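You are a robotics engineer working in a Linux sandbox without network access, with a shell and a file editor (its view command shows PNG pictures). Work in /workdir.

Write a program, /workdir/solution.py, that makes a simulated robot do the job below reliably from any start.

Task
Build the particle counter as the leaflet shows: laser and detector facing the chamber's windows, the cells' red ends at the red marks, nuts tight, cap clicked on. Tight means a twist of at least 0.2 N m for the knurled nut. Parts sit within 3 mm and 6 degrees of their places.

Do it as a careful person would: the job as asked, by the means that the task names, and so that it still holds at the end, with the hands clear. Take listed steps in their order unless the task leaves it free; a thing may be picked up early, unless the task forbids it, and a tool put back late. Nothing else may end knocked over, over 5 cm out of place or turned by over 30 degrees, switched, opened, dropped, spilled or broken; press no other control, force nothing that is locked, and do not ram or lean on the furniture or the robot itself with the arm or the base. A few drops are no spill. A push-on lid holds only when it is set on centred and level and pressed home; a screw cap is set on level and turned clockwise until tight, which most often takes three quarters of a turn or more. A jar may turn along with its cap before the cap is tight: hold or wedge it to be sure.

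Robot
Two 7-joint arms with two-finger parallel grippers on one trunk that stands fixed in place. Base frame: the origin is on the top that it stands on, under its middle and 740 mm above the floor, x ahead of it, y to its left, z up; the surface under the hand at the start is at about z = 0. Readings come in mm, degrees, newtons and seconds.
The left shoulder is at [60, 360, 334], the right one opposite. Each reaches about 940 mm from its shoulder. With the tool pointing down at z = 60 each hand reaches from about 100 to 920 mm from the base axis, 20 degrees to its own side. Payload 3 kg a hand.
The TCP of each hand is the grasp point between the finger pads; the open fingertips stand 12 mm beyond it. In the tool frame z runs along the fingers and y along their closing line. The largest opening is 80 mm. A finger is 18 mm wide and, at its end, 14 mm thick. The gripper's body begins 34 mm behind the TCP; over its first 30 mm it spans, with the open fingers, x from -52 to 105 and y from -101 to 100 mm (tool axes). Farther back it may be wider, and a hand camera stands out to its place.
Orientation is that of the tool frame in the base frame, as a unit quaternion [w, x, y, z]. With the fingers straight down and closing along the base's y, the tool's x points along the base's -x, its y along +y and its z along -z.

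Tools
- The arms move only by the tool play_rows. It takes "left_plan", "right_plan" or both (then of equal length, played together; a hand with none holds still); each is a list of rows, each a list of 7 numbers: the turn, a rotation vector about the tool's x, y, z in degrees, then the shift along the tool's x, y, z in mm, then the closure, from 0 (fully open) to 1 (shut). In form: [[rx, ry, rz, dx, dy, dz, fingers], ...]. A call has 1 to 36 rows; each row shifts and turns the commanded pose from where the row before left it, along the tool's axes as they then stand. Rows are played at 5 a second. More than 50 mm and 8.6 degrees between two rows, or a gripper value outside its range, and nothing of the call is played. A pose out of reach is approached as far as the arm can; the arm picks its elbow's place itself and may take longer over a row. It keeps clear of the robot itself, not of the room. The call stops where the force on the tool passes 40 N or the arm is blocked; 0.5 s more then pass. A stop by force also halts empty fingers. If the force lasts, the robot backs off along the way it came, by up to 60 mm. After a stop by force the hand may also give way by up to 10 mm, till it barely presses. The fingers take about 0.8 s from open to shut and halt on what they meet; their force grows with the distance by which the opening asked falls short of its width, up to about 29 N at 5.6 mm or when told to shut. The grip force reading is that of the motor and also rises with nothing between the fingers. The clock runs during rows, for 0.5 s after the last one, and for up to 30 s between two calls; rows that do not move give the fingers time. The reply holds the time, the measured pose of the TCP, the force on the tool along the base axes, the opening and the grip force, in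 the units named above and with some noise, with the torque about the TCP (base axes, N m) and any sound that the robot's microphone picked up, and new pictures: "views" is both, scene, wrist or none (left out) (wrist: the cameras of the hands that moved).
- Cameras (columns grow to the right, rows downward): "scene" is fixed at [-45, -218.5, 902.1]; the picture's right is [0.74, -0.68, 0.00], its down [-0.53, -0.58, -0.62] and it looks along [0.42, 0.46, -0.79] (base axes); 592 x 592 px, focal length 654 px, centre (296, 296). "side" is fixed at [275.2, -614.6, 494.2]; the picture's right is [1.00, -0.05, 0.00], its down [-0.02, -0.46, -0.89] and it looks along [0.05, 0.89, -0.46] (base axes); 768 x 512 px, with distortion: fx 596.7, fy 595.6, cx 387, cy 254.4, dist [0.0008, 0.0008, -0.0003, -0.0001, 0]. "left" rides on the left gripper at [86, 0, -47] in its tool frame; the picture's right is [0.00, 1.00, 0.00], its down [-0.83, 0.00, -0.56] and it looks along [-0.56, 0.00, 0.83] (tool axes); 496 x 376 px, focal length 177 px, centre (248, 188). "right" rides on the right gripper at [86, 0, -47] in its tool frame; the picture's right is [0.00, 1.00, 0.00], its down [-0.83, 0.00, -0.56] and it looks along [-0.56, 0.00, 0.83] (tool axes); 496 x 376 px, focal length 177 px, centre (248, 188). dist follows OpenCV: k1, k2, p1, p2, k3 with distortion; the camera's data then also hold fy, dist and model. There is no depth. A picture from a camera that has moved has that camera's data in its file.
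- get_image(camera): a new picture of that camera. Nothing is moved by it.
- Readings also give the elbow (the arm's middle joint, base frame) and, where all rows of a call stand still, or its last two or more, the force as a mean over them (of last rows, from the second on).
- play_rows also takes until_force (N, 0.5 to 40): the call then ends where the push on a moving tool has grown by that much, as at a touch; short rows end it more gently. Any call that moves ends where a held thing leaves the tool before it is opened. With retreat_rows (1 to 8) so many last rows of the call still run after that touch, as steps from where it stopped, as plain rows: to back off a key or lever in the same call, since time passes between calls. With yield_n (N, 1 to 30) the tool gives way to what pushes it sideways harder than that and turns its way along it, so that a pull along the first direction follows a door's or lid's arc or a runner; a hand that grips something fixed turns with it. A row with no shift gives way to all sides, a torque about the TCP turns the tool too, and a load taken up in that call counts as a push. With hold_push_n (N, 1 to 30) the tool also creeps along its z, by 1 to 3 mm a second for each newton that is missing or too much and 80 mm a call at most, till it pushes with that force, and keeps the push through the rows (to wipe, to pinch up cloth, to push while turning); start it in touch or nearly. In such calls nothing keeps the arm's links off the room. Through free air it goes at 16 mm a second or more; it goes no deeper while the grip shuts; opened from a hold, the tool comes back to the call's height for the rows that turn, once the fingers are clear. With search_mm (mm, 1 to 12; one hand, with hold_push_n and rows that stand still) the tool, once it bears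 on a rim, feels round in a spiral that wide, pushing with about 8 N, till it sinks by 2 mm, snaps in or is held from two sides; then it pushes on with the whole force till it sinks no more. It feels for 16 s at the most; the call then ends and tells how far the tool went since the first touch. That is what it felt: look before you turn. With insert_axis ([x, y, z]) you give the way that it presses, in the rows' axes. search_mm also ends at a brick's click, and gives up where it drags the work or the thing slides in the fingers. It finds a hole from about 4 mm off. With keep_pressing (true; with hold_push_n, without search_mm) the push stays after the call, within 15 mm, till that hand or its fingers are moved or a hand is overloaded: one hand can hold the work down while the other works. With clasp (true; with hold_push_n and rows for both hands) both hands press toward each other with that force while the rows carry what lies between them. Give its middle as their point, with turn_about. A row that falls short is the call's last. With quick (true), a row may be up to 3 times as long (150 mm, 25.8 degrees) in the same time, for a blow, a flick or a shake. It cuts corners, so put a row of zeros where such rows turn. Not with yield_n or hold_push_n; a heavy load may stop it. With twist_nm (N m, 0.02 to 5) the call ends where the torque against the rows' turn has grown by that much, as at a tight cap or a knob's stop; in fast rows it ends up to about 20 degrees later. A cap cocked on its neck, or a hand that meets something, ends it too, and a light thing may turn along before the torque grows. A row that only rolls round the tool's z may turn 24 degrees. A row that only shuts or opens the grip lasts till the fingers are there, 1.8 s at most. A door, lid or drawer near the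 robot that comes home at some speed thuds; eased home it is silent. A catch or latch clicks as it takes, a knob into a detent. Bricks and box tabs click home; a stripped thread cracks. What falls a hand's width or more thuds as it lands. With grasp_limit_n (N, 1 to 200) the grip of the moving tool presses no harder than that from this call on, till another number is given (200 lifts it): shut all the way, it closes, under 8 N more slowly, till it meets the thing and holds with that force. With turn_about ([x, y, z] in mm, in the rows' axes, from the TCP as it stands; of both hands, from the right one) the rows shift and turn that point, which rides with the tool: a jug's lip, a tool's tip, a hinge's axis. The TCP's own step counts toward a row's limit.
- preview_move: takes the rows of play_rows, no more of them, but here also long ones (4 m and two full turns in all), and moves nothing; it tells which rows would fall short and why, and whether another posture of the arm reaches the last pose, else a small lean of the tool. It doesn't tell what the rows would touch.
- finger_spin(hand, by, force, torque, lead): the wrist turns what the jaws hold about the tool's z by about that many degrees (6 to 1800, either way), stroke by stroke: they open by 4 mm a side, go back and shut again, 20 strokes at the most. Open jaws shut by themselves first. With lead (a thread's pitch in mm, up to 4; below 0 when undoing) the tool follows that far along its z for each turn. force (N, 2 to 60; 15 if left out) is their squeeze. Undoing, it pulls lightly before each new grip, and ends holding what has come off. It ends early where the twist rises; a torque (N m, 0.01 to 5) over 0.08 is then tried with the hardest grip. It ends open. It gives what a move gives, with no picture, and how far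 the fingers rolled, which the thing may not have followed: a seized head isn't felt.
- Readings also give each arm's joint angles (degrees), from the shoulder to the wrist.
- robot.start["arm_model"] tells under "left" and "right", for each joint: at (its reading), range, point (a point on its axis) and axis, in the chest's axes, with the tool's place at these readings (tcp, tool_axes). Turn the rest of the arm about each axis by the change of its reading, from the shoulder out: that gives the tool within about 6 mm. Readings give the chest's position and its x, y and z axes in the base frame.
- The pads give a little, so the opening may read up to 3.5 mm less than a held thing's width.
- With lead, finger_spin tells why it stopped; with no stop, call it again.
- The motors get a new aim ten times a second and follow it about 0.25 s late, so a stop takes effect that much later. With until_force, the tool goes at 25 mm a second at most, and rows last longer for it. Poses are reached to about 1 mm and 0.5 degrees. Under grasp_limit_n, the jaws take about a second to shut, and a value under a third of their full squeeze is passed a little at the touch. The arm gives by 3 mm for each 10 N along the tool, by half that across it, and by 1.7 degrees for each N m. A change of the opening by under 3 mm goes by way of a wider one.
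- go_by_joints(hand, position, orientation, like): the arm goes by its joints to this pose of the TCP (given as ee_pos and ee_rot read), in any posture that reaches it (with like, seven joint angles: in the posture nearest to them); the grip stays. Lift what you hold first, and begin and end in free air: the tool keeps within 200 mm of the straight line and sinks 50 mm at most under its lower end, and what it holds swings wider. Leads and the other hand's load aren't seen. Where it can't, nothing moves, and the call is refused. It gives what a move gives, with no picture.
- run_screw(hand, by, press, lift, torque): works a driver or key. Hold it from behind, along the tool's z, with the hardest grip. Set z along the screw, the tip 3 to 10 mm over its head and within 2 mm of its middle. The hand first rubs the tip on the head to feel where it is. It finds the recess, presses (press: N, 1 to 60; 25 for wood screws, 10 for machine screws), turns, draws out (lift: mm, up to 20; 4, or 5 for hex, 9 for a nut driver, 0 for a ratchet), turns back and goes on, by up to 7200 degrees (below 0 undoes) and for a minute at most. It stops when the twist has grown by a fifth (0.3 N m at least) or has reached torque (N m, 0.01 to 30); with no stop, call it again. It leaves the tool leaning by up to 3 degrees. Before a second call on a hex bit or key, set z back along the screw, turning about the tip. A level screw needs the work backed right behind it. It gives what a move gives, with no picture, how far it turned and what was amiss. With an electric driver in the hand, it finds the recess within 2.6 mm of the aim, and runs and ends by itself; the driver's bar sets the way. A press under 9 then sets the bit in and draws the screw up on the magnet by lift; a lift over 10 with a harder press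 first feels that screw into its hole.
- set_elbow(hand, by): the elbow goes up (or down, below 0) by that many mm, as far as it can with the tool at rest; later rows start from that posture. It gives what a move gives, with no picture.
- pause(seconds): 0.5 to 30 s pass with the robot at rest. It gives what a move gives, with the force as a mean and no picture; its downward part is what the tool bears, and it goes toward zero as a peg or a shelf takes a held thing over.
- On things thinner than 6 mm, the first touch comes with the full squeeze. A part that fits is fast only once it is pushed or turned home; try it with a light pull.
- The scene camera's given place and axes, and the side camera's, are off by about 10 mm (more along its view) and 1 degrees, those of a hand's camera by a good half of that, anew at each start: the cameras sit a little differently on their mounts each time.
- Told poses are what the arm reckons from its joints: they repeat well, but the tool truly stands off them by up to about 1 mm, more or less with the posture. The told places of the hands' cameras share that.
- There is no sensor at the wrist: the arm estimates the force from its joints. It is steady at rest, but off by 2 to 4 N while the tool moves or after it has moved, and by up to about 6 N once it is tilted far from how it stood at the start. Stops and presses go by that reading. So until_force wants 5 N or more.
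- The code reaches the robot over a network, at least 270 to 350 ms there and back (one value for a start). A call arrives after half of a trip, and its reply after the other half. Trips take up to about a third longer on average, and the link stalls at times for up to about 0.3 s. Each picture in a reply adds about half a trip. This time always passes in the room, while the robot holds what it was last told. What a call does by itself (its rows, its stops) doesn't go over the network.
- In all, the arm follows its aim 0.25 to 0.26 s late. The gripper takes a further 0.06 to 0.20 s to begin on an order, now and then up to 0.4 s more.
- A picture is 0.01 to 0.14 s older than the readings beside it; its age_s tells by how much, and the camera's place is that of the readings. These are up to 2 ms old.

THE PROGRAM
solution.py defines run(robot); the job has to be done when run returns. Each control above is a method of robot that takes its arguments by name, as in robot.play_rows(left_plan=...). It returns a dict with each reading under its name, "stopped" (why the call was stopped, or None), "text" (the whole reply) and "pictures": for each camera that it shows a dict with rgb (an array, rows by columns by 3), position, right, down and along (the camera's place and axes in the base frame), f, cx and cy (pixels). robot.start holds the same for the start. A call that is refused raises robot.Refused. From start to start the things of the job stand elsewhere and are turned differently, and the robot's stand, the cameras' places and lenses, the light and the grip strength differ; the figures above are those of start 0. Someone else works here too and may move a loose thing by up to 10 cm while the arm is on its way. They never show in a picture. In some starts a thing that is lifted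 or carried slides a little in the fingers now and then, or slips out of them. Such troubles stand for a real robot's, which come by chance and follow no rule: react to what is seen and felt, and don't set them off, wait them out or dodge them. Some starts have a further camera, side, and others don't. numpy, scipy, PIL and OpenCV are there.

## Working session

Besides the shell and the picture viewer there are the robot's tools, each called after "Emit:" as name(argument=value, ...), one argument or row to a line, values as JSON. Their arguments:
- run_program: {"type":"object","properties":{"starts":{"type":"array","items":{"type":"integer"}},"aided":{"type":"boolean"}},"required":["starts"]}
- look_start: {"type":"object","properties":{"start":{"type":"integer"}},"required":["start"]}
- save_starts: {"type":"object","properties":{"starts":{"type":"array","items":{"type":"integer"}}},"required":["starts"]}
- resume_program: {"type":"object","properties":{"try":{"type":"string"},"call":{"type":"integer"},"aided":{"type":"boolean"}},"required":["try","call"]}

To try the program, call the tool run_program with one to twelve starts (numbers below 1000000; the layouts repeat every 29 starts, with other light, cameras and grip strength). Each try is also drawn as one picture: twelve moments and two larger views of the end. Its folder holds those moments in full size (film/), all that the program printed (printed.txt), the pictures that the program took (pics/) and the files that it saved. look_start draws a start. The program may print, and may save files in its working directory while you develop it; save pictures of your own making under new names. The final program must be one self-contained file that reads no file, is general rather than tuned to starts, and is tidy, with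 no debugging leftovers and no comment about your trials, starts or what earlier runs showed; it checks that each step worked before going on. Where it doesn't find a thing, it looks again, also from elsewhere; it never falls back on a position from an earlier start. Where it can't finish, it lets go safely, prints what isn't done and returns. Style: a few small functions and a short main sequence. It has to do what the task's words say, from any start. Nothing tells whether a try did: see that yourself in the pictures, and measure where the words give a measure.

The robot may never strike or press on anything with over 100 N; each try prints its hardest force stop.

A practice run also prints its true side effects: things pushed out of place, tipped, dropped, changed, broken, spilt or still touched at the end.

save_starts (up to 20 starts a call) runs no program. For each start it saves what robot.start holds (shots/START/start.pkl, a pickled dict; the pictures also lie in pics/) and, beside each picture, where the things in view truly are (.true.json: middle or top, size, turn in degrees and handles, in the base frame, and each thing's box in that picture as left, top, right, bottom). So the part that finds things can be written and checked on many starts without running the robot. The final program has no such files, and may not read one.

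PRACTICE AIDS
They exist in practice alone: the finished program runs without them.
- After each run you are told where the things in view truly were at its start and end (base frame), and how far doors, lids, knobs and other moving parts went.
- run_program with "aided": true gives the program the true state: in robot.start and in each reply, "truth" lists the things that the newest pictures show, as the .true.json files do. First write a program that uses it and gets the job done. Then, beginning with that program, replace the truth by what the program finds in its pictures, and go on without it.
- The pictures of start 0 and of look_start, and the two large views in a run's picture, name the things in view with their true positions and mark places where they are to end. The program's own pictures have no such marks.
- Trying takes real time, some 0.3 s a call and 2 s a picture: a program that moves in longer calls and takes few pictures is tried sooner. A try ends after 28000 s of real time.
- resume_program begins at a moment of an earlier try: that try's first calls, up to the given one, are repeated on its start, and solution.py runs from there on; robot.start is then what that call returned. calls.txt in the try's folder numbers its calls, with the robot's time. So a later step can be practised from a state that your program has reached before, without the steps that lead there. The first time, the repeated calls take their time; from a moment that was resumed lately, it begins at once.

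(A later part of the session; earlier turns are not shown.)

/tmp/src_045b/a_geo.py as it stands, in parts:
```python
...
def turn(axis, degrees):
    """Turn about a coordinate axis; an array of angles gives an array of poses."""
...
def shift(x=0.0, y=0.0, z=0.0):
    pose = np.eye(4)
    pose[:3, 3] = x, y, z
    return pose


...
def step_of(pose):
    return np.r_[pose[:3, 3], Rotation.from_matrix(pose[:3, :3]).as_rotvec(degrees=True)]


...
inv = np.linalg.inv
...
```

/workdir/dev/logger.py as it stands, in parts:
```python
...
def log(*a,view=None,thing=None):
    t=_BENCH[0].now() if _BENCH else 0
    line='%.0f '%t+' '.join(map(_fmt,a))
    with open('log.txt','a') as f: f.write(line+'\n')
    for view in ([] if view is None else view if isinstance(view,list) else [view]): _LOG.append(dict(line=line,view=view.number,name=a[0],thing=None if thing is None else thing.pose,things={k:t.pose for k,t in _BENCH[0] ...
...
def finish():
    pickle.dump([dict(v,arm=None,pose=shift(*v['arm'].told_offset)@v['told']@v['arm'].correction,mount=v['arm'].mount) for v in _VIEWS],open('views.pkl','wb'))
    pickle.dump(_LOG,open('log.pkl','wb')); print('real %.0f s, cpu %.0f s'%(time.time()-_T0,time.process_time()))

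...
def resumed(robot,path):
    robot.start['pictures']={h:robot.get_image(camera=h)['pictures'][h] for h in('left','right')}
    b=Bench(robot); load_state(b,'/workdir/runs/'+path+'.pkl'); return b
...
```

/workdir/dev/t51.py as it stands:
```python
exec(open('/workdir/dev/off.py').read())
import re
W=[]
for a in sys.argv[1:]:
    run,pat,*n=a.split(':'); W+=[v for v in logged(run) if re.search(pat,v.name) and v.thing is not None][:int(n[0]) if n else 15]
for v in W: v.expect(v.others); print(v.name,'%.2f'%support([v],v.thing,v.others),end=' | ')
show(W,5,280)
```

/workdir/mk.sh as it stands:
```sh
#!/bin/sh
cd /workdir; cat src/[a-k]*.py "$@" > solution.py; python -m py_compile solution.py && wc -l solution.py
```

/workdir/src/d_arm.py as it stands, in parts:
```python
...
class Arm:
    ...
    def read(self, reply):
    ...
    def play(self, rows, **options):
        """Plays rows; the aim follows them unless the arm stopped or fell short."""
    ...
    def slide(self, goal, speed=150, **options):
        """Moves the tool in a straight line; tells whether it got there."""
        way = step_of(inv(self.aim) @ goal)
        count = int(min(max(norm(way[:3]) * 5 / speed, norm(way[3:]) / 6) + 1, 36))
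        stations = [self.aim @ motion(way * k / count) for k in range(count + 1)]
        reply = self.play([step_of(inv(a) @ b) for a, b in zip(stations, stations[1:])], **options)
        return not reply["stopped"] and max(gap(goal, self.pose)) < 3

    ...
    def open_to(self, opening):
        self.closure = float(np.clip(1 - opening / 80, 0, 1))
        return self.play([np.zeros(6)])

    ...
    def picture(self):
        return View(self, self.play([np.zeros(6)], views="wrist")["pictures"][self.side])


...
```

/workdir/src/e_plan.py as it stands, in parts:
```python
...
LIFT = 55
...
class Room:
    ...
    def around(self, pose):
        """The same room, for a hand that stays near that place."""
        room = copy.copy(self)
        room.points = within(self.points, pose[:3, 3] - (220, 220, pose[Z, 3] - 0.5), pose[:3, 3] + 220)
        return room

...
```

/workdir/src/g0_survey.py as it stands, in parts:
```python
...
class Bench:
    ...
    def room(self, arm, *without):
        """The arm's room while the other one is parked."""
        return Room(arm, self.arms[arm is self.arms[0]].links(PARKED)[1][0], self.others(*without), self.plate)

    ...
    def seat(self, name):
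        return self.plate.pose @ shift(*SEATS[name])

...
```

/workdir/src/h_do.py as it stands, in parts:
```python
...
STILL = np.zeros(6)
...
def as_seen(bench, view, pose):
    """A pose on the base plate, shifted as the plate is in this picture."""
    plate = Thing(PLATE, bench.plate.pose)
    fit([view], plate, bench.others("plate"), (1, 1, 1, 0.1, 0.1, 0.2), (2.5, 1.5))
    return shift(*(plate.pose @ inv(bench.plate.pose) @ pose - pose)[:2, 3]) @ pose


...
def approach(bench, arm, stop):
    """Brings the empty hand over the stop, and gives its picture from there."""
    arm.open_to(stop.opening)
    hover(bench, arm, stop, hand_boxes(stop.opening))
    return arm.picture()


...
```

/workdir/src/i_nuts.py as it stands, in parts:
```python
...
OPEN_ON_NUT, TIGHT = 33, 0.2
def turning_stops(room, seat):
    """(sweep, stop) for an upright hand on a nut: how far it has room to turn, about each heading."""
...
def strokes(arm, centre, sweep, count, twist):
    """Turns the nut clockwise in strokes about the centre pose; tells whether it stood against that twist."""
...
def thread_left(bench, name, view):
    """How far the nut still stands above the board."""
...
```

Emit:
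run_program(
  starts=[118,120,122,123,125,128,129,130],
)

```text
start 118: the program ran to its end; ended at 1445 s after 634 calls; force stops 0; side effects: none; picture: runs/048_start118/film.png
truly, at the start (base frame, mm): focusing lens middle [398.0, 377.0, 31.0], turned -97.0 degrees; aperture plate middle [391.0, 324.0, 31.0], turned -97.0 degrees; shaping lens middle [384.0, 270.0, 31.0], turned -97.0 degrees; beam stop middle [401.0, 404.0, 31.0], turned -97.0 degrees; collecting lens middle [387.0, 297.0, 31.0], turned -97.0 degrees; detector plate middle [394.0, 351.0, 31.0], turned -97.0 degrees; laser module middle [221.0, 240.0, 18.0], turned -33.0 degrees; scattering chamber middle [221.0, 367.0, 23.0], turned -19.0 degrees; sheath sleeve middle [477.0, 259.0, 12.0], turned -52.0 degrees; sample jet middle [276.0, 372.0, 20.0], turned 120.0 degrees; exhaust capsule middle [355.0, 14.0, 36.0], turned -179.0 degrees; air pump middle [413.0, -177.0, 22.0], turned -67.0 degrees; battery cell middle [275.0, -328.0, 9.0], turned 144.0 degrees; battery cell middle [372.0, -239.0, 9.0], turned 32.0 degrees; spacer sleeve middle [490.0, -31.0, 7.0], turned -139.0 degrees; spacer sleeve middle [276.0, -129.0, 7.0], turned -57.0 degrees
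truly, at the end (base frame, mm): focusing lens middle [420.0, 129.0, 29.0], turned -90.0 degrees; aperture plate middle [420.0, 106.0, 29.0], turned -90.0 degrees; shaping lens middle [420.0, 84.0, 29.0], turned -90.0 degrees; beam stop middle [420.0, -5.0, 29.0], turned -90.0 degrees; collecting lens middle [420.0, -32.0, 29.0], turned -90.0 degrees; detector plate middle [420.0, -62.0, 29.0], turned -91.0 degrees; laser module middle [420.0, 164.0, 26.0], turned -90.0 degrees; scattering chamber middle [420.0, 39.0, 31.0], turned -90.0 degrees; sheath sleeve middle [420.0, 39.0, 54.0], turned -97.0 degrees; sample jet middle [420.0, 39.0, 71.0], turned 134.0 degrees; exhaust capsule middle [326.0, 48.0, 36.0], turned -104.0 degrees; air pump middle [327.0, 90.0, 30.0], turned -90.0 degrees; battery cell middle [309.0, 156.0, 17.0], turned -90.0 degrees; battery cell middle [345.0, 157.0, 17.0], turned -90.0 degrees; spacer sleeve middle [327.0, -78.0, 15.0], turned -154.0 degrees; spacer sleeve middle [327.0, -2.0, 15.0], turned 53.0 degrees
real 1244 s, cpu 140 s

start 120: the program ran to its end; ended at 1753 s after 729 calls; force stops 0; side effects: none; picture: runs/048_start120/film.png
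truly, at the start (base frame, mm): focusing lens middle [340.0, 689.0, 31.0], turned -88.0 degrees; aperture plate middle [341.0, 635.0, 31.0], turned -88.0 degrees; shaping lens middle [343.0, 581.0, 31.0], turned -88.0 degrees; beam stop middle [339.0, 716.0, 31.0], turned -88.0 degrees; collecting lens middle [342.0, 608.0, 31.0], turned -88.0 degrees; detector plate middle [340.0, 662.0, 31.0], turned -88.0 degrees; laser module middle [215.0, 558.0, 18.0], turned 171.0 degrees; scattering chamber middle [172.0, 638.0, 23.0], turned -149.0 degrees; sheath sleeve middle [525.0, 682.0, 12.0], turned -139.0 degrees; sample jet middle [334.0, 369.0, 28.0], turned 5.0 degrees; exhaust capsule middle [278.0, 568.0, 28.0], turned -156.0 degrees; air pump middle [536.0, 49.0, 22.0], turned -50.0 degrees; battery cell middle [81.0, 169.0, 9.0], turned -105.0 degrees; battery cell middle [314.0, 49.0, 9.0], turned 71.0 degrees; spacer sleeve middle [159.0, 433.0, 7.0], turned -63.0 degrees; spacer sleeve middle [212.0, 165.0, 7.0], turned -23.0 degrees
truly, at the end (base frame, mm): focusing lens middle [420.0, 428.0, 29.0], turned -90.0 degrees; aperture plate middle [420.0, 406.0, 29.0], turned -90.0 degrees; shaping lens middle [420.0, 384.0, 29.0], turned -90.0 degrees; beam stop middle [420.0, 294.0, 29.0], turned -90.0 degrees; collecting lens middle [420.0, 268.0, 29.0], turned -91.0 degrees; detector plate middle [420.0, 238.0, 29.0], turned -90.0 degrees; laser module middle [420.0, 464.0, 26.0], turned -90.0 degrees; scattering chamber middle [420.0, 339.0, 31.0], turned 90.0 degrees; sheath sleeve middle [420.0, 339.0, 54.0], turned 146.0 degrees; sample jet middle [420.0, 339.0, 71.0], turned 79.0 degrees; exhaust capsule middle [327.0, 348.0, 36.0], turned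 173.0 degrees; air pump middle [327.0, 390.0, 30.0], turned -90.0 degrees; battery cell middle [309.0, 458.0, 17.0], turned -90.0 degrees; battery cell middle [346.0, 457.0, 17.0], turned -90.0 degrees; spacer sleeve middle [327.0, 298.0, 15.0], turned -81.0 degrees; spacer sleeve middle [327.0, 222.0, 15.0], turned -37.0 degrees
real 1771 s, cpu 493 s

start 122: the program ran to its end; ended at 1596 s after 715 calls; force stops 0; side effects: none; picture: runs/048_start122/film.png
truly, at the start (base frame, mm): focusing lens middle [398.0, 315.0, 31.0], turned -89.0 degrees; aperture plate middle [399.0, 261.0, 31.0], turned -89.0 degrees; shaping lens middle [400.0, 207.0, 31.0], turned -89.0 degrees; beam stop middle [398.0, 342.0, 31.0], turned -89.0 degrees; collecting lens middle [400.0, 234.0, 31.0], turned -89.0 degrees; detector plate middle [399.0, 288.0, 31.0], turned -89.0 degrees; laser module middle [435.0, 147.0, 18.0], turned -172.0 degrees; scattering chamber middle [259.0, 263.0, 23.0], turned -163.0 degrees; sheath sleeve middle [185.0, 279.0, 12.0], turned -123.0 degrees; sample jet middle [277.0, -222.0, 20.0], turned 143.0 degrees; exhaust capsule middle [376.0, -13.0, 36.0], turned -77.0 degrees; air pump middle [367.0, -424.0, 22.0], turned 116.0 degrees; battery cell middle [188.0, -269.0, 9.0], turned 82.0 degrees; battery cell middle [277.0, -273.0, 9.0], turned -167.0 degrees; spacer sleeve middle [157.0, -117.0, 7.0], turned 14.0 degrees; spacer sleeve middle [459.0, -319.0, 7.0], turned -147.0 degrees
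truly, at the end (base frame, mm): focusing lens middle [420.0, 28.0, 29.0], turned -90.0 degrees; aperture plate middle [420.0, 6.0, 29.0], turned -90.0 degrees; shaping lens middle [420.0, -16.0, 29.0], turned -90.0 degrees; beam stop middle [420.0, -106.0, 29.0], turned -91.0 degrees; collecting lens middle [420.0, -132.0, 29.0], turned -90.0 degrees; detector plate middle [420.0, -162.0, 29.0], turned -90.0 degrees; laser module middle [420.0, 64.0, 26.0], turned -90.0 degrees; scattering chamber middle [420.0, -61.0, 31.0], turned -90.0 degrees; sheath sleeve middle [421.0, -60.0, 54.0], turned 154.0 degrees; sample jet middle [421.0, -61.0, 71.0], turned 177.0 degrees; exhaust capsule middle [327.0, -52.0, 36.0], turned -77.0 degrees; air pump middle [327.0, -10.0, 30.0], turned -90.0 degrees; battery cell middle [346.0, 56.0, 17.0], turned -90.0 degrees; battery cell middle [310.0, 57.0, 17.0], turned -90.0 degrees; spacer sleeve middle [327.0, -178.0, 15.0], turned 13.0 degrees; spacer sleeve middle [327.0, -102.0, 15.0], turned -133.0 degrees
real 1403 s, cpu 165 s

start 123: the program ran to its end; ended at 1734 s after 731 calls; force stops 0; side effects: none; picture: runs/048_start123/film.png
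truly, at the start (base frame, mm): focusing lens middle [355.0, 481.0, 31.0], turned -90.0 degrees; aperture plate middle [355.0, 427.0, 31.0], turned -90.0 degrees; shaping lens middle [355.0, 373.0, 31.0], turned -90.0 degrees; beam stop middle [355.0, 508.0, 31.0], turned -90.0 degrees; collecting lens middle [355.0, 400.0, 31.0], turned -90.0 degrees; detector plate middle [355.0, 454.0, 31.0], turned -90.0 degrees; laser module middle [388.0, 622.0, 18.0], turned -43.0 degrees; scattering chamber middle [565.0, 495.0, 23.0], turned 51.0 degrees; sheath sleeve middle [281.0, 351.0, 12.0], turned -148.0 degrees; sample jet middle [338.0, 24.0, 28.0], turned -127.0 degrees; exhaust capsule middle [220.0, 436.0, 28.0], turned 47.0 degrees; air pump middle [135.0, -69.0, 22.0], turned -117.0 degrees; battery cell middle [159.0, -172.0, 9.0], turned -96.0 degrees; battery cell middle [255.0, -229.0, 9.0], turned -125.0 degrees; spacer sleeve middle [140.0, 192.0, 7.0], turned 147.0 degrees; spacer sleeve middle [172.0, 329.0, 7.0], turned -75.0 degrees
truly, at the end (base frame, mm): focusing lens middle [420.0, 228.0, 29.0], turned 89.0 degrees; aperture plate middle [420.0, 206.0, 29.0], turned -89.0 degrees; shaping lens middle [420.0, 184.0, 29.0], turned -89.0 degrees; beam stop middle [420.0, 94.0, 29.0], turned 91.0 degrees; collecting lens middle [420.0, 68.0, 29.0], turned -90.0 degrees; detector plate middle [420.0, 38.0, 29.0], turned -90.0 degrees; laser module middle [420.0, 264.0, 26.0], turned -90.0 degrees; scattering chamber middle [420.0, 139.0, 31.0], turned -90.0 degrees; sheath sleeve middle [420.0, 139.0, 54.0], turned 168.0 degrees; sample jet middle [420.0, 140.0, 71.0], turned -81.0 degrees; exhaust capsule middle [327.0, 148.0, 36.0], turned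 -163.0 degrees; air pump middle [327.0, 190.0, 30.0], turned -90.0 degrees; battery cell middle [345.0, 256.0, 17.0], turned -90.0 degrees; battery cell middle [309.0, 256.0, 17.0], turned -90.0 degrees; spacer sleeve middle [327.0, 98.0, 15.0], turned 71.0 degrees; spacer sleeve middle [327.0, 22.0, 15.0], turned 135.0 degrees
real 1665 s, cpu 353 s

start 125: the program ran to its end; ended at 1736 s after 755 calls; force stops 0; side effects: none; picture: runs/048_start125/film.png
truly, at the start (base frame, mm): focusing lens middle [338.0, 403.0, 31.0], turned -91.0 degrees; aperture plate middle [336.0, 349.0, 31.0], turned -91.0 degrees; shaping lens middle [335.0, 295.0, 31.0], turned -91.0 degrees; beam stop middle [338.0, 430.0, 31.0], turned -91.0 degrees; collecting lens middle [336.0, 322.0, 31.0], turned -91.0 degrees; detector plate middle [337.0, 376.0, 31.0], turned -91.0 degrees; laser module middle [121.0, 163.0, 18.0], turned 77.0 degrees; scattering chamber middle [228.0, 331.0, 23.0], turned -116.0 degrees; sheath sleeve middle [474.0, 95.0, 12.0], turned -27.0 degrees; sample jet middle [255.0, 269.0, 20.0], turned -166.0 degrees; exhaust capsule middle [199.0, -57.0, 28.0], turned -146.0 degrees; air pump middle [551.0, -196.0, 22.0], turned 37.0 degrees; battery cell middle [146.0, -242.0, 9.0], turned 109.0 degrees; battery cell middle [252.0, -129.0, 9.0], turned -131.0 degrees; spacer sleeve middle [150.0, 50.0, 7.0], turned -29.0 degrees; spacer sleeve middle [109.0, 55.0, 7.0], turned -40.0 degrees
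truly, at the end (base frame, mm): focusing lens middle [420.0, 128.0, 29.0], turned -90.0 degrees; aperture plate middle [420.0, 106.0, 29.0], turned -89.0 degrees; shaping lens middle [420.0, 84.0, 29.0], turned -90.0 degrees; beam stop middle [420.0, -6.0, 29.0], turned -90.0 degrees; collecting lens middle [420.0, -32.0, 29.0], turned -89.0 degrees; detector plate middle [420.0, -62.0, 29.0], turned -89.0 degrees; laser module middle [420.0, 164.0, 26.0], turned -90.0 degrees; scattering chamber middle [420.0, 39.0, 31.0], turned -90.0 degrees; sheath sleeve middle [420.0, 39.0, 54.0], turned -27.0 degrees; sample jet middle [421.0, 39.0, 71.0], turned 135.0 degrees; exhaust capsule middle [327.0, 48.0, 36.0], turned -131.0 degrees; air pump middle [327.0, 90.0, 30.0], turned -90.0 degrees; battery cell middle [345.0, 156.0, 17.0], turned -90.0 degrees; battery cell middle [309.0, 157.0, 17.0], turned -90.0 degrees; spacer sleeve middle [327.0, -2.0, 15.0], turned -45.0 degrees; spacer sleeve middle [327.0, -78.0, 15.0], turned -83.0 degrees
real 1423 s, cpu 162 s

start 128: the program ran to its end; ended at 1531 s after 648 calls; force stops 0; side effects: none; picture: runs/048_start128/film.png
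truly, at the start (base frame, mm): focusing lens middle [305.0, 331.0, 31.0], turned -90.0 degrees; aperture plate middle [305.0, 277.0, 31.0], turned -90.0 degrees; shaping lens middle [305.0, 223.0, 31.0], turned -90.0 degrees; beam stop middle [305.0, 358.0, 31.0], turned -90.0 degrees; collecting lens middle [305.0, 250.0, 31.0], turned -90.0 degrees; detector plate middle [305.0, 304.0, 31.0], turned -90.0 degrees; laser module middle [429.0, 123.0, 18.0], turned 169.0 degrees; scattering chamber middle [459.0, 298.0, 23.0], turned -93.0 degrees; sheath sleeve middle [402.0, 255.0, 12.0], turned 15.0 degrees; sample jet middle [349.0, 45.0, 29.0], turned -11.0 degrees; exhaust capsule middle [158.0, 203.0, 28.0], turned -91.0 degrees; air pump middle [120.0, -238.0, 22.0], turned -92.0 degrees; battery cell middle [329.0, -278.0, 9.0], turned -146.0 degrees; battery cell middle [310.0, -203.0, 9.0], turned -82.0 degrees; spacer sleeve middle [204.0, -56.0, 7.0], turned 69.0 degrees; spacer sleeve middle [375.0, -211.0, 7.0], turned 117.0 degrees
truly, at the end (base frame, mm): focusing lens middle [370.0, 78.0, 29.0], turned -90.0 degrees; aperture plate middle [370.0, 56.0, 29.0], turned -90.0 degrees; shaping lens middle [370.0, 34.0, 29.0], turned -90.0 degrees; beam stop middle [370.0, -56.0, 29.0], turned -91.0 degrees; collecting lens middle [370.0, -82.0, 29.0], turned -90.0 degrees; detector plate middle [370.0, -112.0, 29.0], turned -90.0 degrees; laser module middle [370.0, 114.0, 26.0], turned -90.0 degrees; scattering chamber middle [370.0, -11.0, 31.0], turned -90.0 degrees; sheath sleeve middle [370.0, -11.0, 54.0], turned -45.0 degrees; sample jet middle [370.0, -11.0, 71.0], turned -14.0 degrees; exhaust capsule middle [277.0, -2.0, 36.0], turned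 87.0 degrees; air pump middle [277.0, 40.0, 30.0], turned -90.0 degrees; battery cell middle [295.0, 107.0, 17.0], turned -90.0 degrees; battery cell middle [259.0, 107.0, 17.0], turned -90.0 degrees; spacer sleeve middle [277.0, -128.0, 15.0], turned 84.0 degrees; spacer sleeve middle [277.0, -52.0, 15.0], turned -169.0 degrees
real 1410 s, cpu 213 s

start 129: the program ran to its end; ended at 1737 s after 704 calls; force stops 0; side effects: none; picture: runs/048_start129/film.png
truly, at the start (base frame, mm): focusing lens middle [333.0, 319.0, 31.0], turned -87.0 degrees; aperture plate middle [336.0, 265.0, 31.0], turned -87.0 degrees; shaping lens middle [338.0, 211.0, 31.0], turned -87.0 degrees; beam stop middle [332.0, 346.0, 31.0], turned -87.0 degrees; collecting lens middle [337.0, 238.0, 31.0], turned -87.0 degrees; detector plate middle [334.0, 292.0, 31.0], turned -87.0 degrees; laser module middle [120.0, -32.0, 18.0], turned -61.0 degrees; scattering chamber middle [449.0, 452.0, 23.0], turned 86.0 degrees; sheath sleeve middle [136.0, 36.0, 12.0], turned 156.0 degrees; sample jet middle [490.0, -22.0, 8.0], turned 91.0 degrees; exhaust capsule middle [246.0, -22.0, 28.0], turned -38.0 degrees; air pump middle [531.0, -168.0, 22.0], turned 105.0 degrees; battery cell middle [329.0, -213.0, 9.0], turned 49.0 degrees; battery cell middle [226.0, -285.0, 16.0], turned 109.0 degrees; spacer sleeve middle [258.0, 178.0, 7.0], turned -94.0 degrees; spacer sleeve middle [143.0, 125.0, 7.0], turned 56.0 degrees
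truly, at the end (base frame, mm): focusing lens middle [420.0, 78.0, 29.0], turned -90.0 degrees; aperture plate middle [420.0, 56.0, 29.0], turned -90.0 degrees; shaping lens middle [420.0, 34.0, 29.0], turned -90.0 degrees; beam stop middle [420.0, -56.0, 29.0], turned -90.0 degrees; collecting lens middle [420.0, -81.0, 29.0], turned -90.0 degrees; detector plate middle [420.0, -112.0, 29.0], turned -90.0 degrees; laser module middle [420.0, 114.0, 26.0], turned -90.0 degrees; scattering chamber middle [420.0, -11.0, 31.0], turned -90.0 degrees; sheath sleeve middle [420.0, -11.0, 54.0], turned 121.0 degrees; sample jet middle [419.0, -11.0, 71.0], turned -5.0 degrees; exhaust capsule middle [327.0, -1.0, 36.0], turned -53.0 degrees; air pump middle [327.0, 40.0, 30.0], turned -90.0 degrees; battery cell middle [345.0, 107.0, 17.0], turned -90.0 degrees; battery cell middle [309.0, 107.0, 17.0], turned -90.0 degrees; spacer sleeve middle [327.0, -52.0, 15.0], turned -138.0 degrees; spacer sleeve middle [327.0, -128.0, 15.0], turned 12.0 degrees
real 1744 s, cpu 540 s

start 130: the program ran to its end; ended at 1698 s after 792 calls; force stops 0; side effects: none; picture: runs/048_start130/film.png
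truly, at the start (base frame, mm): focusing lens middle [307.0, 255.0, 31.0], turned -76.0 degrees; aperture plate middle [320.0, 203.0, 31.0], turned -76.0 degrees; shaping lens middle [334.0, 150.0, 31.0], turned -76.0 degrees; beam stop middle [300.0, 281.0, 31.0], turned -76.0 degrees; collecting lens middle [327.0, 176.0, 31.0], turned -76.0 degrees; detector plate middle [313.0, 229.0, 31.0], turned -76.0 degrees; laser module middle [198.0, 187.0, 18.0], turned 54.0 degrees; scattering chamber middle [55.0, 176.0, 23.0], turned -82.0 degrees; sheath sleeve middle [574.0, 212.0, 12.0], turned -40.0 degrees; sample jet middle [204.0, 313.0, 20.0], turned -77.0 degrees; exhaust capsule middle [145.0, -3.0, 28.0], turned -142.0 degrees; air pump middle [204.0, -45.0, 22.0], turned -152.0 degrees; battery cell middle [56.0, -127.0, 9.0], turned -81.0 degrees; battery cell middle [319.0, -268.0, 9.0], turned -83.0 degrees; spacer sleeve middle [413.0, 160.0, 7.0], turned 48.0 degrees; spacer sleeve middle [353.0, -258.0, 7.0], turned -1.0 degrees
truly, at the end (base frame, mm): focusing lens middle [420.0, 28.0, 29.0], turned -90.0 degrees; aperture plate middle [420.0, 7.0, 29.0], turned -90.0 degrees; shaping lens middle [420.0, -16.0, 29.0], turned -90.0 degrees; beam stop middle [420.0, -106.0, 29.0], turned -90.0 degrees; collecting lens middle [420.0, -132.0, 29.0], turned -91.0 degrees; detector plate middle [420.0, -162.0, 29.0], turned -89.0 degrees; laser module middle [420.0, 64.0, 26.0], turned -90.0 degrees; scattering chamber middle [420.0, -61.0, 31.0], turned -90.0 degrees; sheath sleeve middle [420.0, -61.0, 54.0], turned -116.0 degrees; sample jet middle [420.0, -61.0, 71.0], turned 177.0 degrees; exhaust capsule middle [327.0, -52.0, 36.0], turned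 -156.0 degrees; air pump middle [327.0, -10.0, 30.0], turned -90.0 degrees; battery cell middle [345.0, 56.0, 17.0], turned -90.0 degrees; battery cell middle [309.0, 56.0, 17.0], turned -90.0 degrees; spacer sleeve middle [327.0, -178.0, 15.0], turned 48.0 degrees; spacer sleeve middle [327.0, -102.0, 15.0], turned 31.0 degrees
real 1449 s, cpu 171 s
```

```bash
cd /workdir; dev/E runs/048_* | cut -c1-420 | grep -v '^$'; for r in runs/048_*; do echo -n "${r:14}: "; grep -h " thread " $r/log.txt | awk '{printf "%s/%s ", $5,$6}'; echo; done
```

```text
== runs/048_start118 refused 0
351 green lens pressed sank [0.2 0.5 -0.3|
== runs/048_start120 refused 0
572 cell 1 no plan|682 spacer 1 no plan|728 spacer 1 TROUBLE Lost spacer 1|740 spacer 1 no plan|778 spacer 1 TROUBLE Lost spacer 1|790 spacer 1 no plan|852 spacer 1 TROUBLE Lost spacer 1|
== runs/048_start122 refused 0
700 pump TROUBLE Lost pump|
== runs/048_start123 refused 11
439 purple lens pressed sank [0.4 0.3 -0.2|689 spacer 2 no plan|736 spacer 2 TROUBLE Lost spacer 2|754 spacer 2 no plan|962 board TROUBLE Lost board|
== runs/048_start125 refused 0
485 cell 1 no plan|668 spacer 2 pressed sank [-0.5 0.2 0.0|786 nut 1 not in the hand -26.70|786 nut 1 TROUBLE Lost nut 1|
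== runs/048_start128 refused 2
524 cell 1 SLID|548 cell 2 TROUBLE Lost cell 2|687 capsule not in the hand -24.30|687 capsule TROUBLE Lost capsule|722 capsule no plan|
== runs/048_start129 refused 1
210 jet end 0.03 True|214 jet no plan|539 sleeve not in the hand -26.00|539 sleeve TROUBLE Lost sleeve|592 jet no plan|749 cell 2 no plan|812 cell 2 no plan|
== runs/048_start130 refused 0
548 cell 2 TROUBLE Lost cell 2|753 board not in the hand -21.40|753 board TROUBLE Lost board|824 board pressed None [1.2 0.1 -0.2|
118: 0.69/31.11 0.57/25.03 0.79/30.17 0.49/23.75 
120: 0.50/30.14 0.62/24.32 0.45/30.91 0.71/24.98 
122: 0.90/30.85 0.95/25.29 0.86/29.69 0.48/23.62 
123: 0.88/30.56 0.56/24.43 0.75/30.81 0.63/25.17 
125: 0.97/30.70 0.70/24.51 0.46/24.88 0.48/24.79 0.95/29.87 0.91/23.93 
128: 0.60/30.83 0.72/25.10 0.56/29.88 0.55/24.20 
129: 0.58/30.47 0.61/24.72 0.75/29.78 0.63/24.03 
130: 0.72/30.75 0.58/30.08 0.75/30.34 0.54/24.83 0.72/30.34 0.80/27.26 0.89/27.24 0.86/26.84 0.82/26.82 0.68/24.53 
```

```bash
cd /workdir && awk '/nut 1 turn/{f=1} f' runs/048_start130/log.txt | grep -v '^   ' | awk '/strokes 5 0.20 None/{n++; next} {if(n)printf "(%d free) ",n; n=0; print}' | grep -v "plan\|seen\|down\|shut\|lifted\|in hand\|seat" | sed 's/the torque against the turn.\{0,20\}/T/' | cut -c1-125 | head -60
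```

```text
862 nut 1 turn left 28.00 7.32 [0.2 1.0]
868 nut 1 thread 0.72 30.75
877 strokes 5 0.20 the torque grew by the amount asked [3.0 1.9 -1.4] [0.4 0.3 0.3 -0.1 -0.1 -1.0]
883 strokes 1 0.40 None [2.4 -0.8 0.4] [-0.1 -0.1 0.0 -0.0 -0.2 -11.0]
889 strokes 1 0.40 None [2.8 -2.2 2.1] [-0.2 0.1 0.4 0.1 0.2 -10.7]
896 strokes 1 0.20 None [1.3 -0.2 1.0] [0.3 -0.3 -0.1 0.1 -0.2 -10.9]
907 strokes 5 0.20 the torque grew by the amount asked [1.1 -0.6 1.1] [-0.3 0.4 0.3 -0.2 0.3 8.4]
914 strokes 1 0.40 None [3.3 -0.4 1.6] [0.4 -0.1 0.0 -0.1 0.2 -11.2]
920 strokes 1 0.40 None [2.4 0.1 1.5] [-0.5 0.4 -0.1 0.0 0.2 -10.7]
925 strokes 1 0.20 the torque grew by the amount asked [0.6 -0.8 2.6] [0.7 0.5 0.0 0.0 0.2 11.0]
928 nut 1 thread 0.58 30.08
928 nut 1 turn left 28.00 7.32 [0.2 1.0]
932 nut 1 thread 0.75 30.34
(4 free) 998 strokes 5 0.20 the torque grew by the amount asked [1.7 0.0 1.5] [0.2 0.1 0.0 0.2 -0.0 4.5]
1004 strokes 1 0.40 None [1.1 0.1 1.6] [0.3 0.0 0.6 0.1 -0.1 -11.0]
1010 strokes 1 0.40 None [1.3 0.0 1.7] [-0.3 -0.0 0.3 -0.2 0.0 -10.7]
1016 strokes 1 0.20 None [2.3 -0.1 0.5] [-0.3 -0.3 -0.6 0.2 0.3 -10.7]
1021 strokes 5 0.20 the torque grew by the amount asked [1.4 -1.2 4.4] [-0.2 0.1 0.6 -0.5 -0.1 -3.6]
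1027 strokes 1 0.40 None [1.2 -0.6 2.2] [0.1 0.1 -0.4 -0.0 -0.2 -10.9]
1033 strokes 1 0.40 None [3.1 0.5 2.0] [-0.1 0.5 0.2 0.1 0.2 -11.0]
1039 strokes 1 0.20 None [2.2 -1.1 1.0] [0.5 -0.4 -0.5 -0.0 -0.2 -10.6]
(1 free) 1058 strokes 5 0.20 the torque grew by the amount asked [1.2 -0.1 1.1] [-0.3 0.2 -0.4 -0.4 0.3 8.3]
1065 strokes 1 0.40 None [2.3 -1.0 1.8] [0.0 -0.2 0.1 0.0 0.2 -10.7]
1071 strokes 1 0.40 None [1.6 -0.2 2.2] [0.4 -0.0 -0.4 0.1 -0.3 -10.7]
1077 strokes 1 0.20 None [1.0 0.5 0.0] [-0.3 -0.3 -0.1 0.0 0.2 -11.2]
(6 free) 1165 strokes 5 0.20 the torque grew by the amount asked [1.7 1.4 1.7] [0.6 0.3 -0.2 -0.1 -0.2 8.3]
1172 strokes 1 0.40 None [1.7 -0.4 2.5] [-0.1 -0.0 -0.5 0.2 -0.0 -11.0]
1178 strokes 1 0.40 None [0.9 -0.8 2.1] [0.4 0.5 0.1 -0.2 0.0 -11.0]
1184 strokes 1 0.20 None [0.5 -0.2 1.7] [0.6 0.2 0.4 0.1 -0.2 -10.7]
(6 free) 1267 strokes 5 0.20 the torque grew by the amount asked [2.2 -1.9 1.8] [0.1 0.3 0.4 -0.1 -0.2 0.8]
1274 strokes 1 0.40 None [0.8 -0.8 0.5] [0.0 -0.2 0.3 0.0 0.2 -10.9]
1280 strokes 1 0.40 None [2.8 -1.8 0.5] [0.3 -0.2 -0.6 0.1 -0.3 -11.3]
1285 strokes 1 0.20 the torque grew by the amount asked [0.3 -0.6 0.5] [-1.0 0.0 0.5 -0.4 0.3 7.9]
1288 nut 1 thread 0.54 24.83
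1288 nut 1 DONE tighten
1311 nut 2 lowered F [0.5 -0.5 0.1] [3.7 0.5 1.6] 
1315 nut 2 DONE install
1315 nut 2 turn left 66.00 3.24 [0.2 1.0]
1321 nut 2 thread 0.72 30.34
1335 strokes 5 0.20 the torque grew by the amount asked [2.0 -1.5 -0.8] [0.7 0.3 0.5 0.2 -0.1 3.3]
1342 strokes 1 0.40 None [2.4 0.4 0.3] [0.2 -0.1 0.1 -0.1 -0.2 -11.1]
1348 strokes 1 0.40 None [1.2 -0.9 -0.6] [-0.4 0.1 -0.3 0.1 0.2 -11.2]
1354 strokes 1 0.20 None [2.3 1.1 1.1] [0.0 0.0 0.0 0.1 -0.1 -11.0]
1360 strokes 5 0.20 the torque grew by the amount asked [-0.4 -0.8 1.4] [-0.3 0.4 0.1 -0.1 0.2 -17.6]
1367 strokes 1 0.40 None [0.9 0.2 2.2] [0.0 -0.1 0.7 -0.0 0.0 -11.1]
1373 strokes 1 0.40 None [1.5 -0.5 2.7] [-0.1 0.4 -0.5 -0.0 0.0 -11.1]
1379 strokes 1 0.20 None [-0.3 0.4 1.3] [0.5 -0.5 0.3 0.2 -0.0 -10.7]
(4 free) 1430 strokes 5 0.20 the torque grew by the amount asked [2.3 -1.5 0.7] [0.3 0.2 0.3 -0.1 0.2 2.5]
1436 strokes 1 0.40 None [2.5 -0.2 0.8] [0.1 -0.4 -0.4 0.0 0.2 -10.8]
1442 strokes 1 0.40 None [1.8 -1.9 1.0] [0.8 0.6 -0.1 0.0 -0.4 -11.0]
1449 strokes 1 0.20 None [1.9 -0.1 1.3] [-1.2 0.3 0.8 0.2 -0.0 -10.8]
1455 strokes 5 0.20 the torque grew by the amount asked [0.3 0.1 1.7] [0.4 0.0 0.0 -0.1 0.3 -11.1]
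1462 strokes 1 0.40 None [-0.3 -1.8 0.5] [0.2 0.3 0.1 -0.0 -0.3 -11.0]
1468 strokes 1 0.40 None [2.0 -1.8 1.0] [-0.3 -0.2 -0.7 0.0 0.2 -10.7]
1472 strokes 1 0.20 the torque grew by the amount asked [0.7 1.0 0.7] [-0.2 0.5 0.3 -0.1 0.1 9.9]
1475 nut 2 thread 0.80 27.26
1475 nut 2 turn left 66.00 3.24 [0.2 1.0]
1480 nut 2 thread 0.89 27.24
(1 free) 1506 strokes 5 0.20 the torque grew by the amount asked [2.0 -0.3 0.9] [-0.8 0.6 -0.1 0.3 -0.0 -19.0]
1512 strokes 1 0.40 None [1.0 -0.6 2.1] [0.2 0.4 -0.2 0.1 -0.1 -10.6]
```

```bash
cd /workdir && grep "spacer 1" runs/048_start120/log.txt | grep -v "no plan\|lifted\|down" | cut -c1-100 | head -32; rm -f v/s.png; python dev/t51.py "048_start120:spacer 1 (located|seen|in hand):15" "048_start123:spacer 2 (located|seen|in hand):10" >/dev/null
```

```text
139 spacer 1 surveyed 0.58 [158.5 432.8 7.0] 1.00
682 spacer 1 plan left 0 10.77 3.81
728 spacer 1 seen 0.07 [-0.6 -0.2 0.0 0.0 -0.0 0.1]
728 spacer 1 TROUBLE Lost spacer 1
740 spacer 1 located 0.58 [157.9 433.1 7.0] [0.0 0.0 1.0]
740 spacer 1 plan left 0 10.16 4.61
778 spacer 1 seen 0.09 [2.0 2.2 -0.0 0.0 0.0 -0.1]
778 spacer 1 TROUBLE Lost spacer 1
790 spacer 1 located 0.61 [158.3 432.9 7.0] [0.0 0.0 1.0]
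790 spacer 1 plan left 0 10.74 4.32
828 spacer 1 seen 0.09 [0.1 -0.6 0.0 0.0 -0.0 -0.5]
833 spacer 1 shut -1.20 [0.9 -0.0 -0.3 -0.2 0.0 -0.1] [-0.2 0.4 1.6]
844 spacer 1 in hand 0.11 0.32 0.32 [0.2 -0.1 -1.0 -0.0 -0.0 -0.0]
848 spacer 1 lowered F [0.2 -1.2 0.2] [0.8 2.5 0.8] 
852 spacer 1 seen 0.18 [-0.6 -0.5 0.0 0.0 -0.0 0.3]
852 spacer 1 TROUBLE Lost spacer 1
870 spacer 1 located 0.77 [229.8 644.0 7.0] [0.0 0.0 1.0]
870 spacer 1 plan left 0.56 1.70 3.03
890 spacer 1 seen 0.57 [0.5 -0.2 -0.0 -0.0 -0.0 0.3]
895 spacer 1 shut -1.20 [0.0 0.6 -0.7 -0.2 0.1 0.0] [-1.0 -0.8 0.2]
904 spacer 1 in hand 0.50 0.58 0.61 [-2.9 -0.0 1.6 0.0 0.0 0.0]
904 spacer 1 seat [0.5 -0.3 0.0] slant -0.91
909 spacer 1 lowered F [-0.2 0.4 -0.2] [0.7 -0.2 0.6] 
913 spacer 1 seen 0.57 [-0.2 -0.1 0.0 -0.0 -0.0 0.3]
913 spacer 1 DONE install
```

View /workdir/v/s.png

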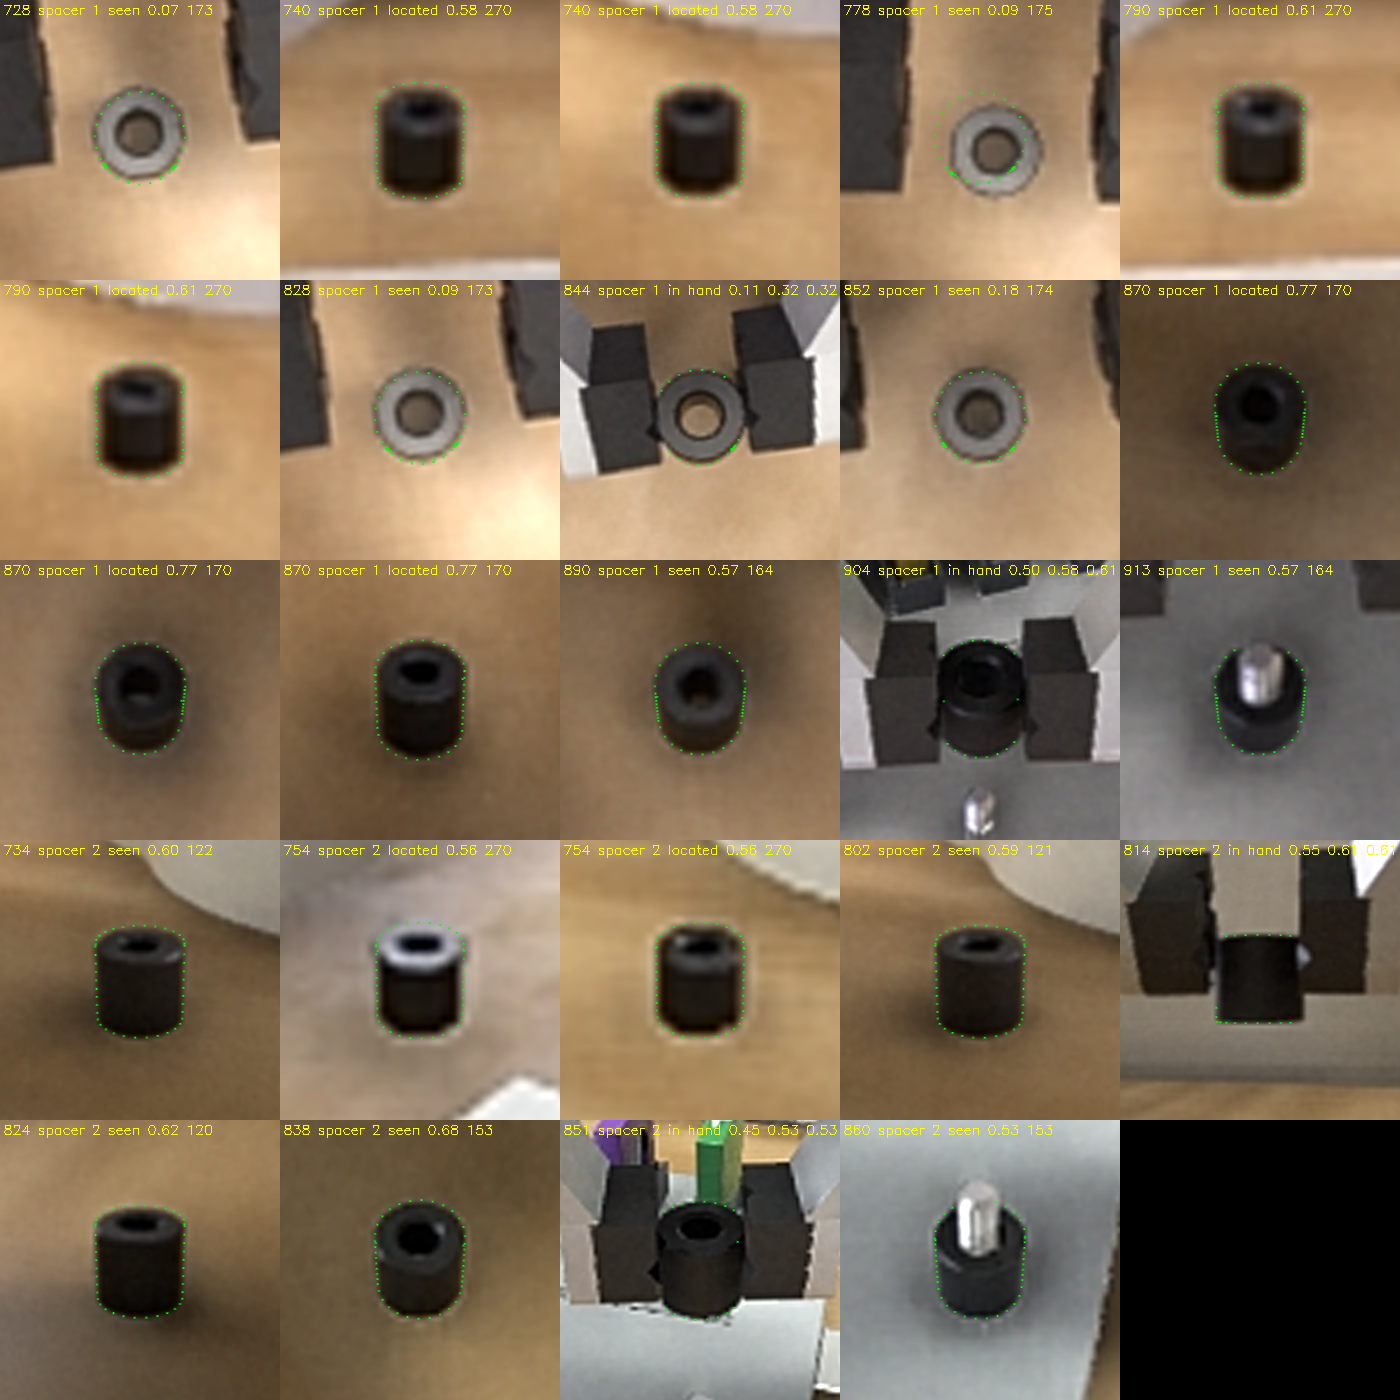

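```bash
cd /workdir && cat > dev/N <<'E'
#!/usr/bin/env python
import sys,re
for r in sys.argv[1:]:
    o=''; 
    for l in open(r+'/log.txt'):
        w=l.split()
        if ' turn ' in l and 'nut' in l: o+=' | n%s s%d '%(w[2],float(w[5]))
        elif ' thread ' in l and 'nut' in l: o+='(%s)'%w[5][:4]
        elif ' strokes ' in l:
            t='torque' in l
            o+=('S' if t else '.') if w[2]=='5' else (('H' if t else 'h') if w[3]=='0.40' else ('T' if t else 't'))
    print(r[5:8]+r[14:],re.sub(r'\.{4,}',lambda m:'.%d.'%len(m[0]),o))
E
chmod +x dev/N; dev/N runs/04[02568]_* | cut -c1-230; python - <<'E'
import json,glob
f=sorted(glob.glob('/workdir/runs/048_start130/calls.txt'))[0]; L=open(f).read().split('\n'); print(L[400][:300]); print(L[401][:300])
E
ls runs/048_start130 | tr '\n' ' '
```

```text
040111  | n1 s28 (29.9).25.ShhT(24.6) | n2 s66 (29.7).16.ShhT(23.4)
040114  | n1 s28 (30.5).25.ShhT(24.1) | n2 s66 (29.9)ShhtShht..Shht.4.Shht.ShhtShhtShht..ShHT(23.9)
040115  | n1 s28 (30.9).25.ShhtShhT(24.8) | n2 s66 (29.8).16.ShhT(23.4)
040133  | n1 s28 (30.6).26.ShhT(24.6) | n2 s66 (30.3).16.ShhT(24.2)
04092 
04094  | n1 s28 (30.3)..ShhtShht.4.Shht.Shht...Shht.4.Shht...ShhT(24.3) | n2 s66 (30.1)ShhtShht..ShhtShhtShhtShht.Shht.5.ShHT(24.6)
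042124  | n1 s28 (31.1).4.Shht.5.Shht...ShhtShht..ShhtShhT(26.1) | n1 s28 (26.1)Shht..ShhtSHhT(25.1) | n2 s66 (30.1)ShhT(29.8) | n2 s66 (30.1)..ShhtShht.Shht.5.ShhT(25.6)
04293  | n1 s28 (30.7).25.ShhtShhT(25.0) | n2 s66 (30.3).16.SHHT(24.5)
04296  | n1 s28 (30.2).25.ShhT(25.3) | n2 s66 (29.5).16.ShhtShhtShhtShhtShhtShhtShhtShhtShhT(23.5)
04298 
04299  | n1 s28 (30.7).25.ShhT(24.7) | n2 s66 (29.3).16.ShhT(23.3)
045101  | n1 s28 (30.8).Shht...Shht..Shht...ShhtShhT(27.3) | n1 s28 (27.3)ShhtShhT(26.9) | n1 s28 (26.8)Shht..ShhtShhT(25.9) | n2 s66 (29.9)..Shht.ShhT(27.9) | n2 s66 (27.8).ShhtShht..ShhtShht..Shht.ShhtShhT(23.8)
045103  | n1 s28 (30.8).25.ShHT(24.7) | n2 s66 (30.4).16.ShHT(23.9)
045106  | n1 s28 (31.0).25.ShhtShhT(25.1) | n2 s66 (30.0).16.ShhT(23.7)
045110  | n1 s28 (30.8)..Shht.13.Shht.8.SHhT(25.1) | n2 s66 (30.6).16.ShHT(24.7)
045126  | n1 s28 (30.7).25.ShHT(24.9) | n2 s66 (29.9).4.Shht...Shht...Shht.Shht.ShhT(24.1)
045127  | n1 s28 (30.4).25.SHhT(24.5) | n2 s66 (30.6).16.SHhT(25.0)
046112  | n1 s28 (30.2).6.Shht..Shht.5.Shht.4.Shht...ShhT(24.7) | n2 s66 (30.1)Shht.7.ShhT(26.5) | n2 s66 (26.5)Shht..ShhtShht..ShhT(24.1)
046113  | n1 s28 (30.6)..Shht...Shht...ShhtShhT(28.0) | n1 s28 (28.0).Shht.Shht.ShhT(26.7) | n1 s28 (26.4)..Shht..Shht.SHHT(24.7) | n2 s66 (30.2)..ShhtShht.ShhT(28.2) | n2 s66 (28.2)Shht...ShhtShhtShhT(25.9)
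046116  | n1 s28 (30.2)...Shht...Shht.9.Shht...Shht.ShhtShhtShhT(24.5) | n2 s66 (30.5).11.Shht.Shht.ShhtShhT(24.7)
046117  | n1 s28 (30.3)ShhtShht..Shht...ShhtShht.Shht.5.ShhtShht.Shht.ShhT(24.6) | n2 s66 (30.8).ShhtShhtShhtShht.ShhtShhT(27.5) | n2 s66 (27.7)ShhtShhtShht...ShhtShhT(24.7)
046118  | n1 s28 (30.6).7.ShhtShht.23.(25.6) | n1 s28 (25.5) | n1 s28 (26.0) | n1 s28 (31.5) | n1 s28 (26.0) | n1 s28 (25.6) | n1 s28 (25.9) | n1 s28 (25.6) | n1 s28 (26.1) | n1 s28 (25.7) | n1 s28 (26.0) | n1 s28 (25.3)
046119  | n1 s28 (30.7).25.SHHT(25.2) | n2 s66 (30.4).9.Shht.6.ShhT(24.5)
048118  | n1 s28 (31.1).26.ShhtShhT(25.0) | n2 s66 (30.1).17.Shht..ShhT(23.7)
048120  | n1 s28 (30.1)..Shht.15.Shht.6.ShhtShhtShhT(24.3) | n2 s66 (30.9).16.ShhT(24.9)
048122  | n1 s28 (30.8).5.Shht...ShhtShht.4.ShhtShht.Shht..ShhtShhT(25.2) | n2 s66 (29.6).9.Shht.6.ShhtShhT(23.6)
048123  | n1 s28 (30.5).26.ShhtShhT(24.4) | n2 s66 (30.8).16.ShhtShhtShhT(25.1)
048125  | n1 s28 (30.7).32.(24.5) | n1 s28 (24.8)Shht..Shht..ShhT(24.7) | n2 s66 (29.8).18.ShhtShhtShhtShhT(23.9)
048128  | n1 s28 (30.8).25.ShhT(25.1) | n2 s66 (29.8).16.ShhT(24.2)
048129  | n1 s28 (30.4).20.Shht.4.SHhT(24.7) | n2 s66 (29.7).4.Shht.11.ShHT(24.0)
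048130  | n1 s28 (30.7)ShhtShhT(30.0) | n1 s28 (30.3).4.ShhtShht.Shht.6.Shht.6.ShhT(24.8) | n2 s66 (30.3)ShhtShht.4.ShhtShhT(27.2) | n2 s66 (27.2).ShhT(26.8) | n2 s66 (26.8)Shht.Shht.Shht..SHHT(24.5)
401 890.4 s play_rows
402 891.4 s play_rows
bluelens.pkl board.pkl calls.txt cap.pkl capsule.pkl cell1.pkl cell2.pkl chamber.pkl film film.png found.pkl greenlens.pkl jet.pkl laser.pkl log.pkl log.txt nut1.pkl nut1t.pkl nut2.pkl nut2t.pkl pics printed.txt pump.pkl purplelens.pkl redlens.pkl sleeve.pkl solution.py spacer1.pkl spacer2.pkl survey.pkl swings.txt views.pkl whitelens.pkl yellowlens.pkl 
```

```bash
cd /workdir && cat dev/main2.py; grep -n "pause" runs/048_start130/calls.txt | tail -5; cat > dev/main_tq.py <<'E'

def twist_at_rest(arm, centre, sweep, shut):
    arm.open_to(OPEN_ON_NUT); arm.slide(centre @ turn(Z, -sweep / 2), 60)
    if shut: arm.open_to(0)
    w=arm.opening
    a=arm.play([STILL]*4)[arm.side+'_torque'][2]
    b=arm.play([np.r_[0,0,0,0,0,sweep/4]]*4+[STILL]*4)[arm.side+'_torque'][2]
    lag=step_of(inv(arm.pose)@arm.aim)[5]
    c=arm.play([STILL]*4)[arm.side+'_torque'][2]
    arm.open_to(OPEN_ON_NUT)
    d=arm.play([STILL]*4)[arm.side+'_torque'][2]
    return '%s %.2f %.2f %.2f %.2f lag %.1f'%('S' if shut else 'o',a,b,c,d,lag)
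def run(robot):
    b=resumed(robot,'048_start130/nut1'); name='nut 1'
    try:
        options = [(stop.cost, sweep, stop, arm) for arm in b.arms for sweep, stop in turning_stops(b.room(arm, name).around(b.seat(name)), b.seat(name)) if stop.joints is not None]
        _, sweep, stop, arm = min(options, key=lambda option: option[0])
        view = approach(b, arm, stop); centre = as_seen(b, view, stop.pose)
        for n in (0,12,11,2,2,4):
            arm.slide(centre, 25, until_force=10)
            r=''.join('H' if strokes(arm, centre, sweep, 5, 0.45) else '.' for _ in range(n))
            m=[twist_at_rest(arm,centre,20,s) for s in (0,1,1,1)]
            arm.slide(shift(z=LIFT) @ centre, 60)
            h=thread_left(b,name,arm.picture())
            print(r,'h %.1f'%h,[(t['centre'],t.get('turn')) for t in arm.reply.get('truth') or [] if 'nut' in t['name'] and abs(t['centre'][0]-327)<5],' | '.join(m))
        print(arm.reply['text'][-600:])
    except Exception: traceback.print_exc(-3)
    finally: finish()
E
./mk.sh dev/logger.py dev/main_tq.py
```

```text
def run(robot):
    b=resumed(robot,'042_start98/survey')
    try:
        print([(a.opening,a.pose[:3,3].round()) for a in b.arms])
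        b.things['chamber'].pose=b.seat('chamber'); b.arms[0].closure=0.9
        b.locate('chamber')
        persist(b,install,'chamber')
    except Exception: traceback.print_exc(-3)
    finally: finish()
368:368 830.6 s pause
384:384 863.5 s pause
577:577 1289.4 s pause
591:591 1316.7 s pause
790:790 1692.9 s pause
2042 solution.py
```

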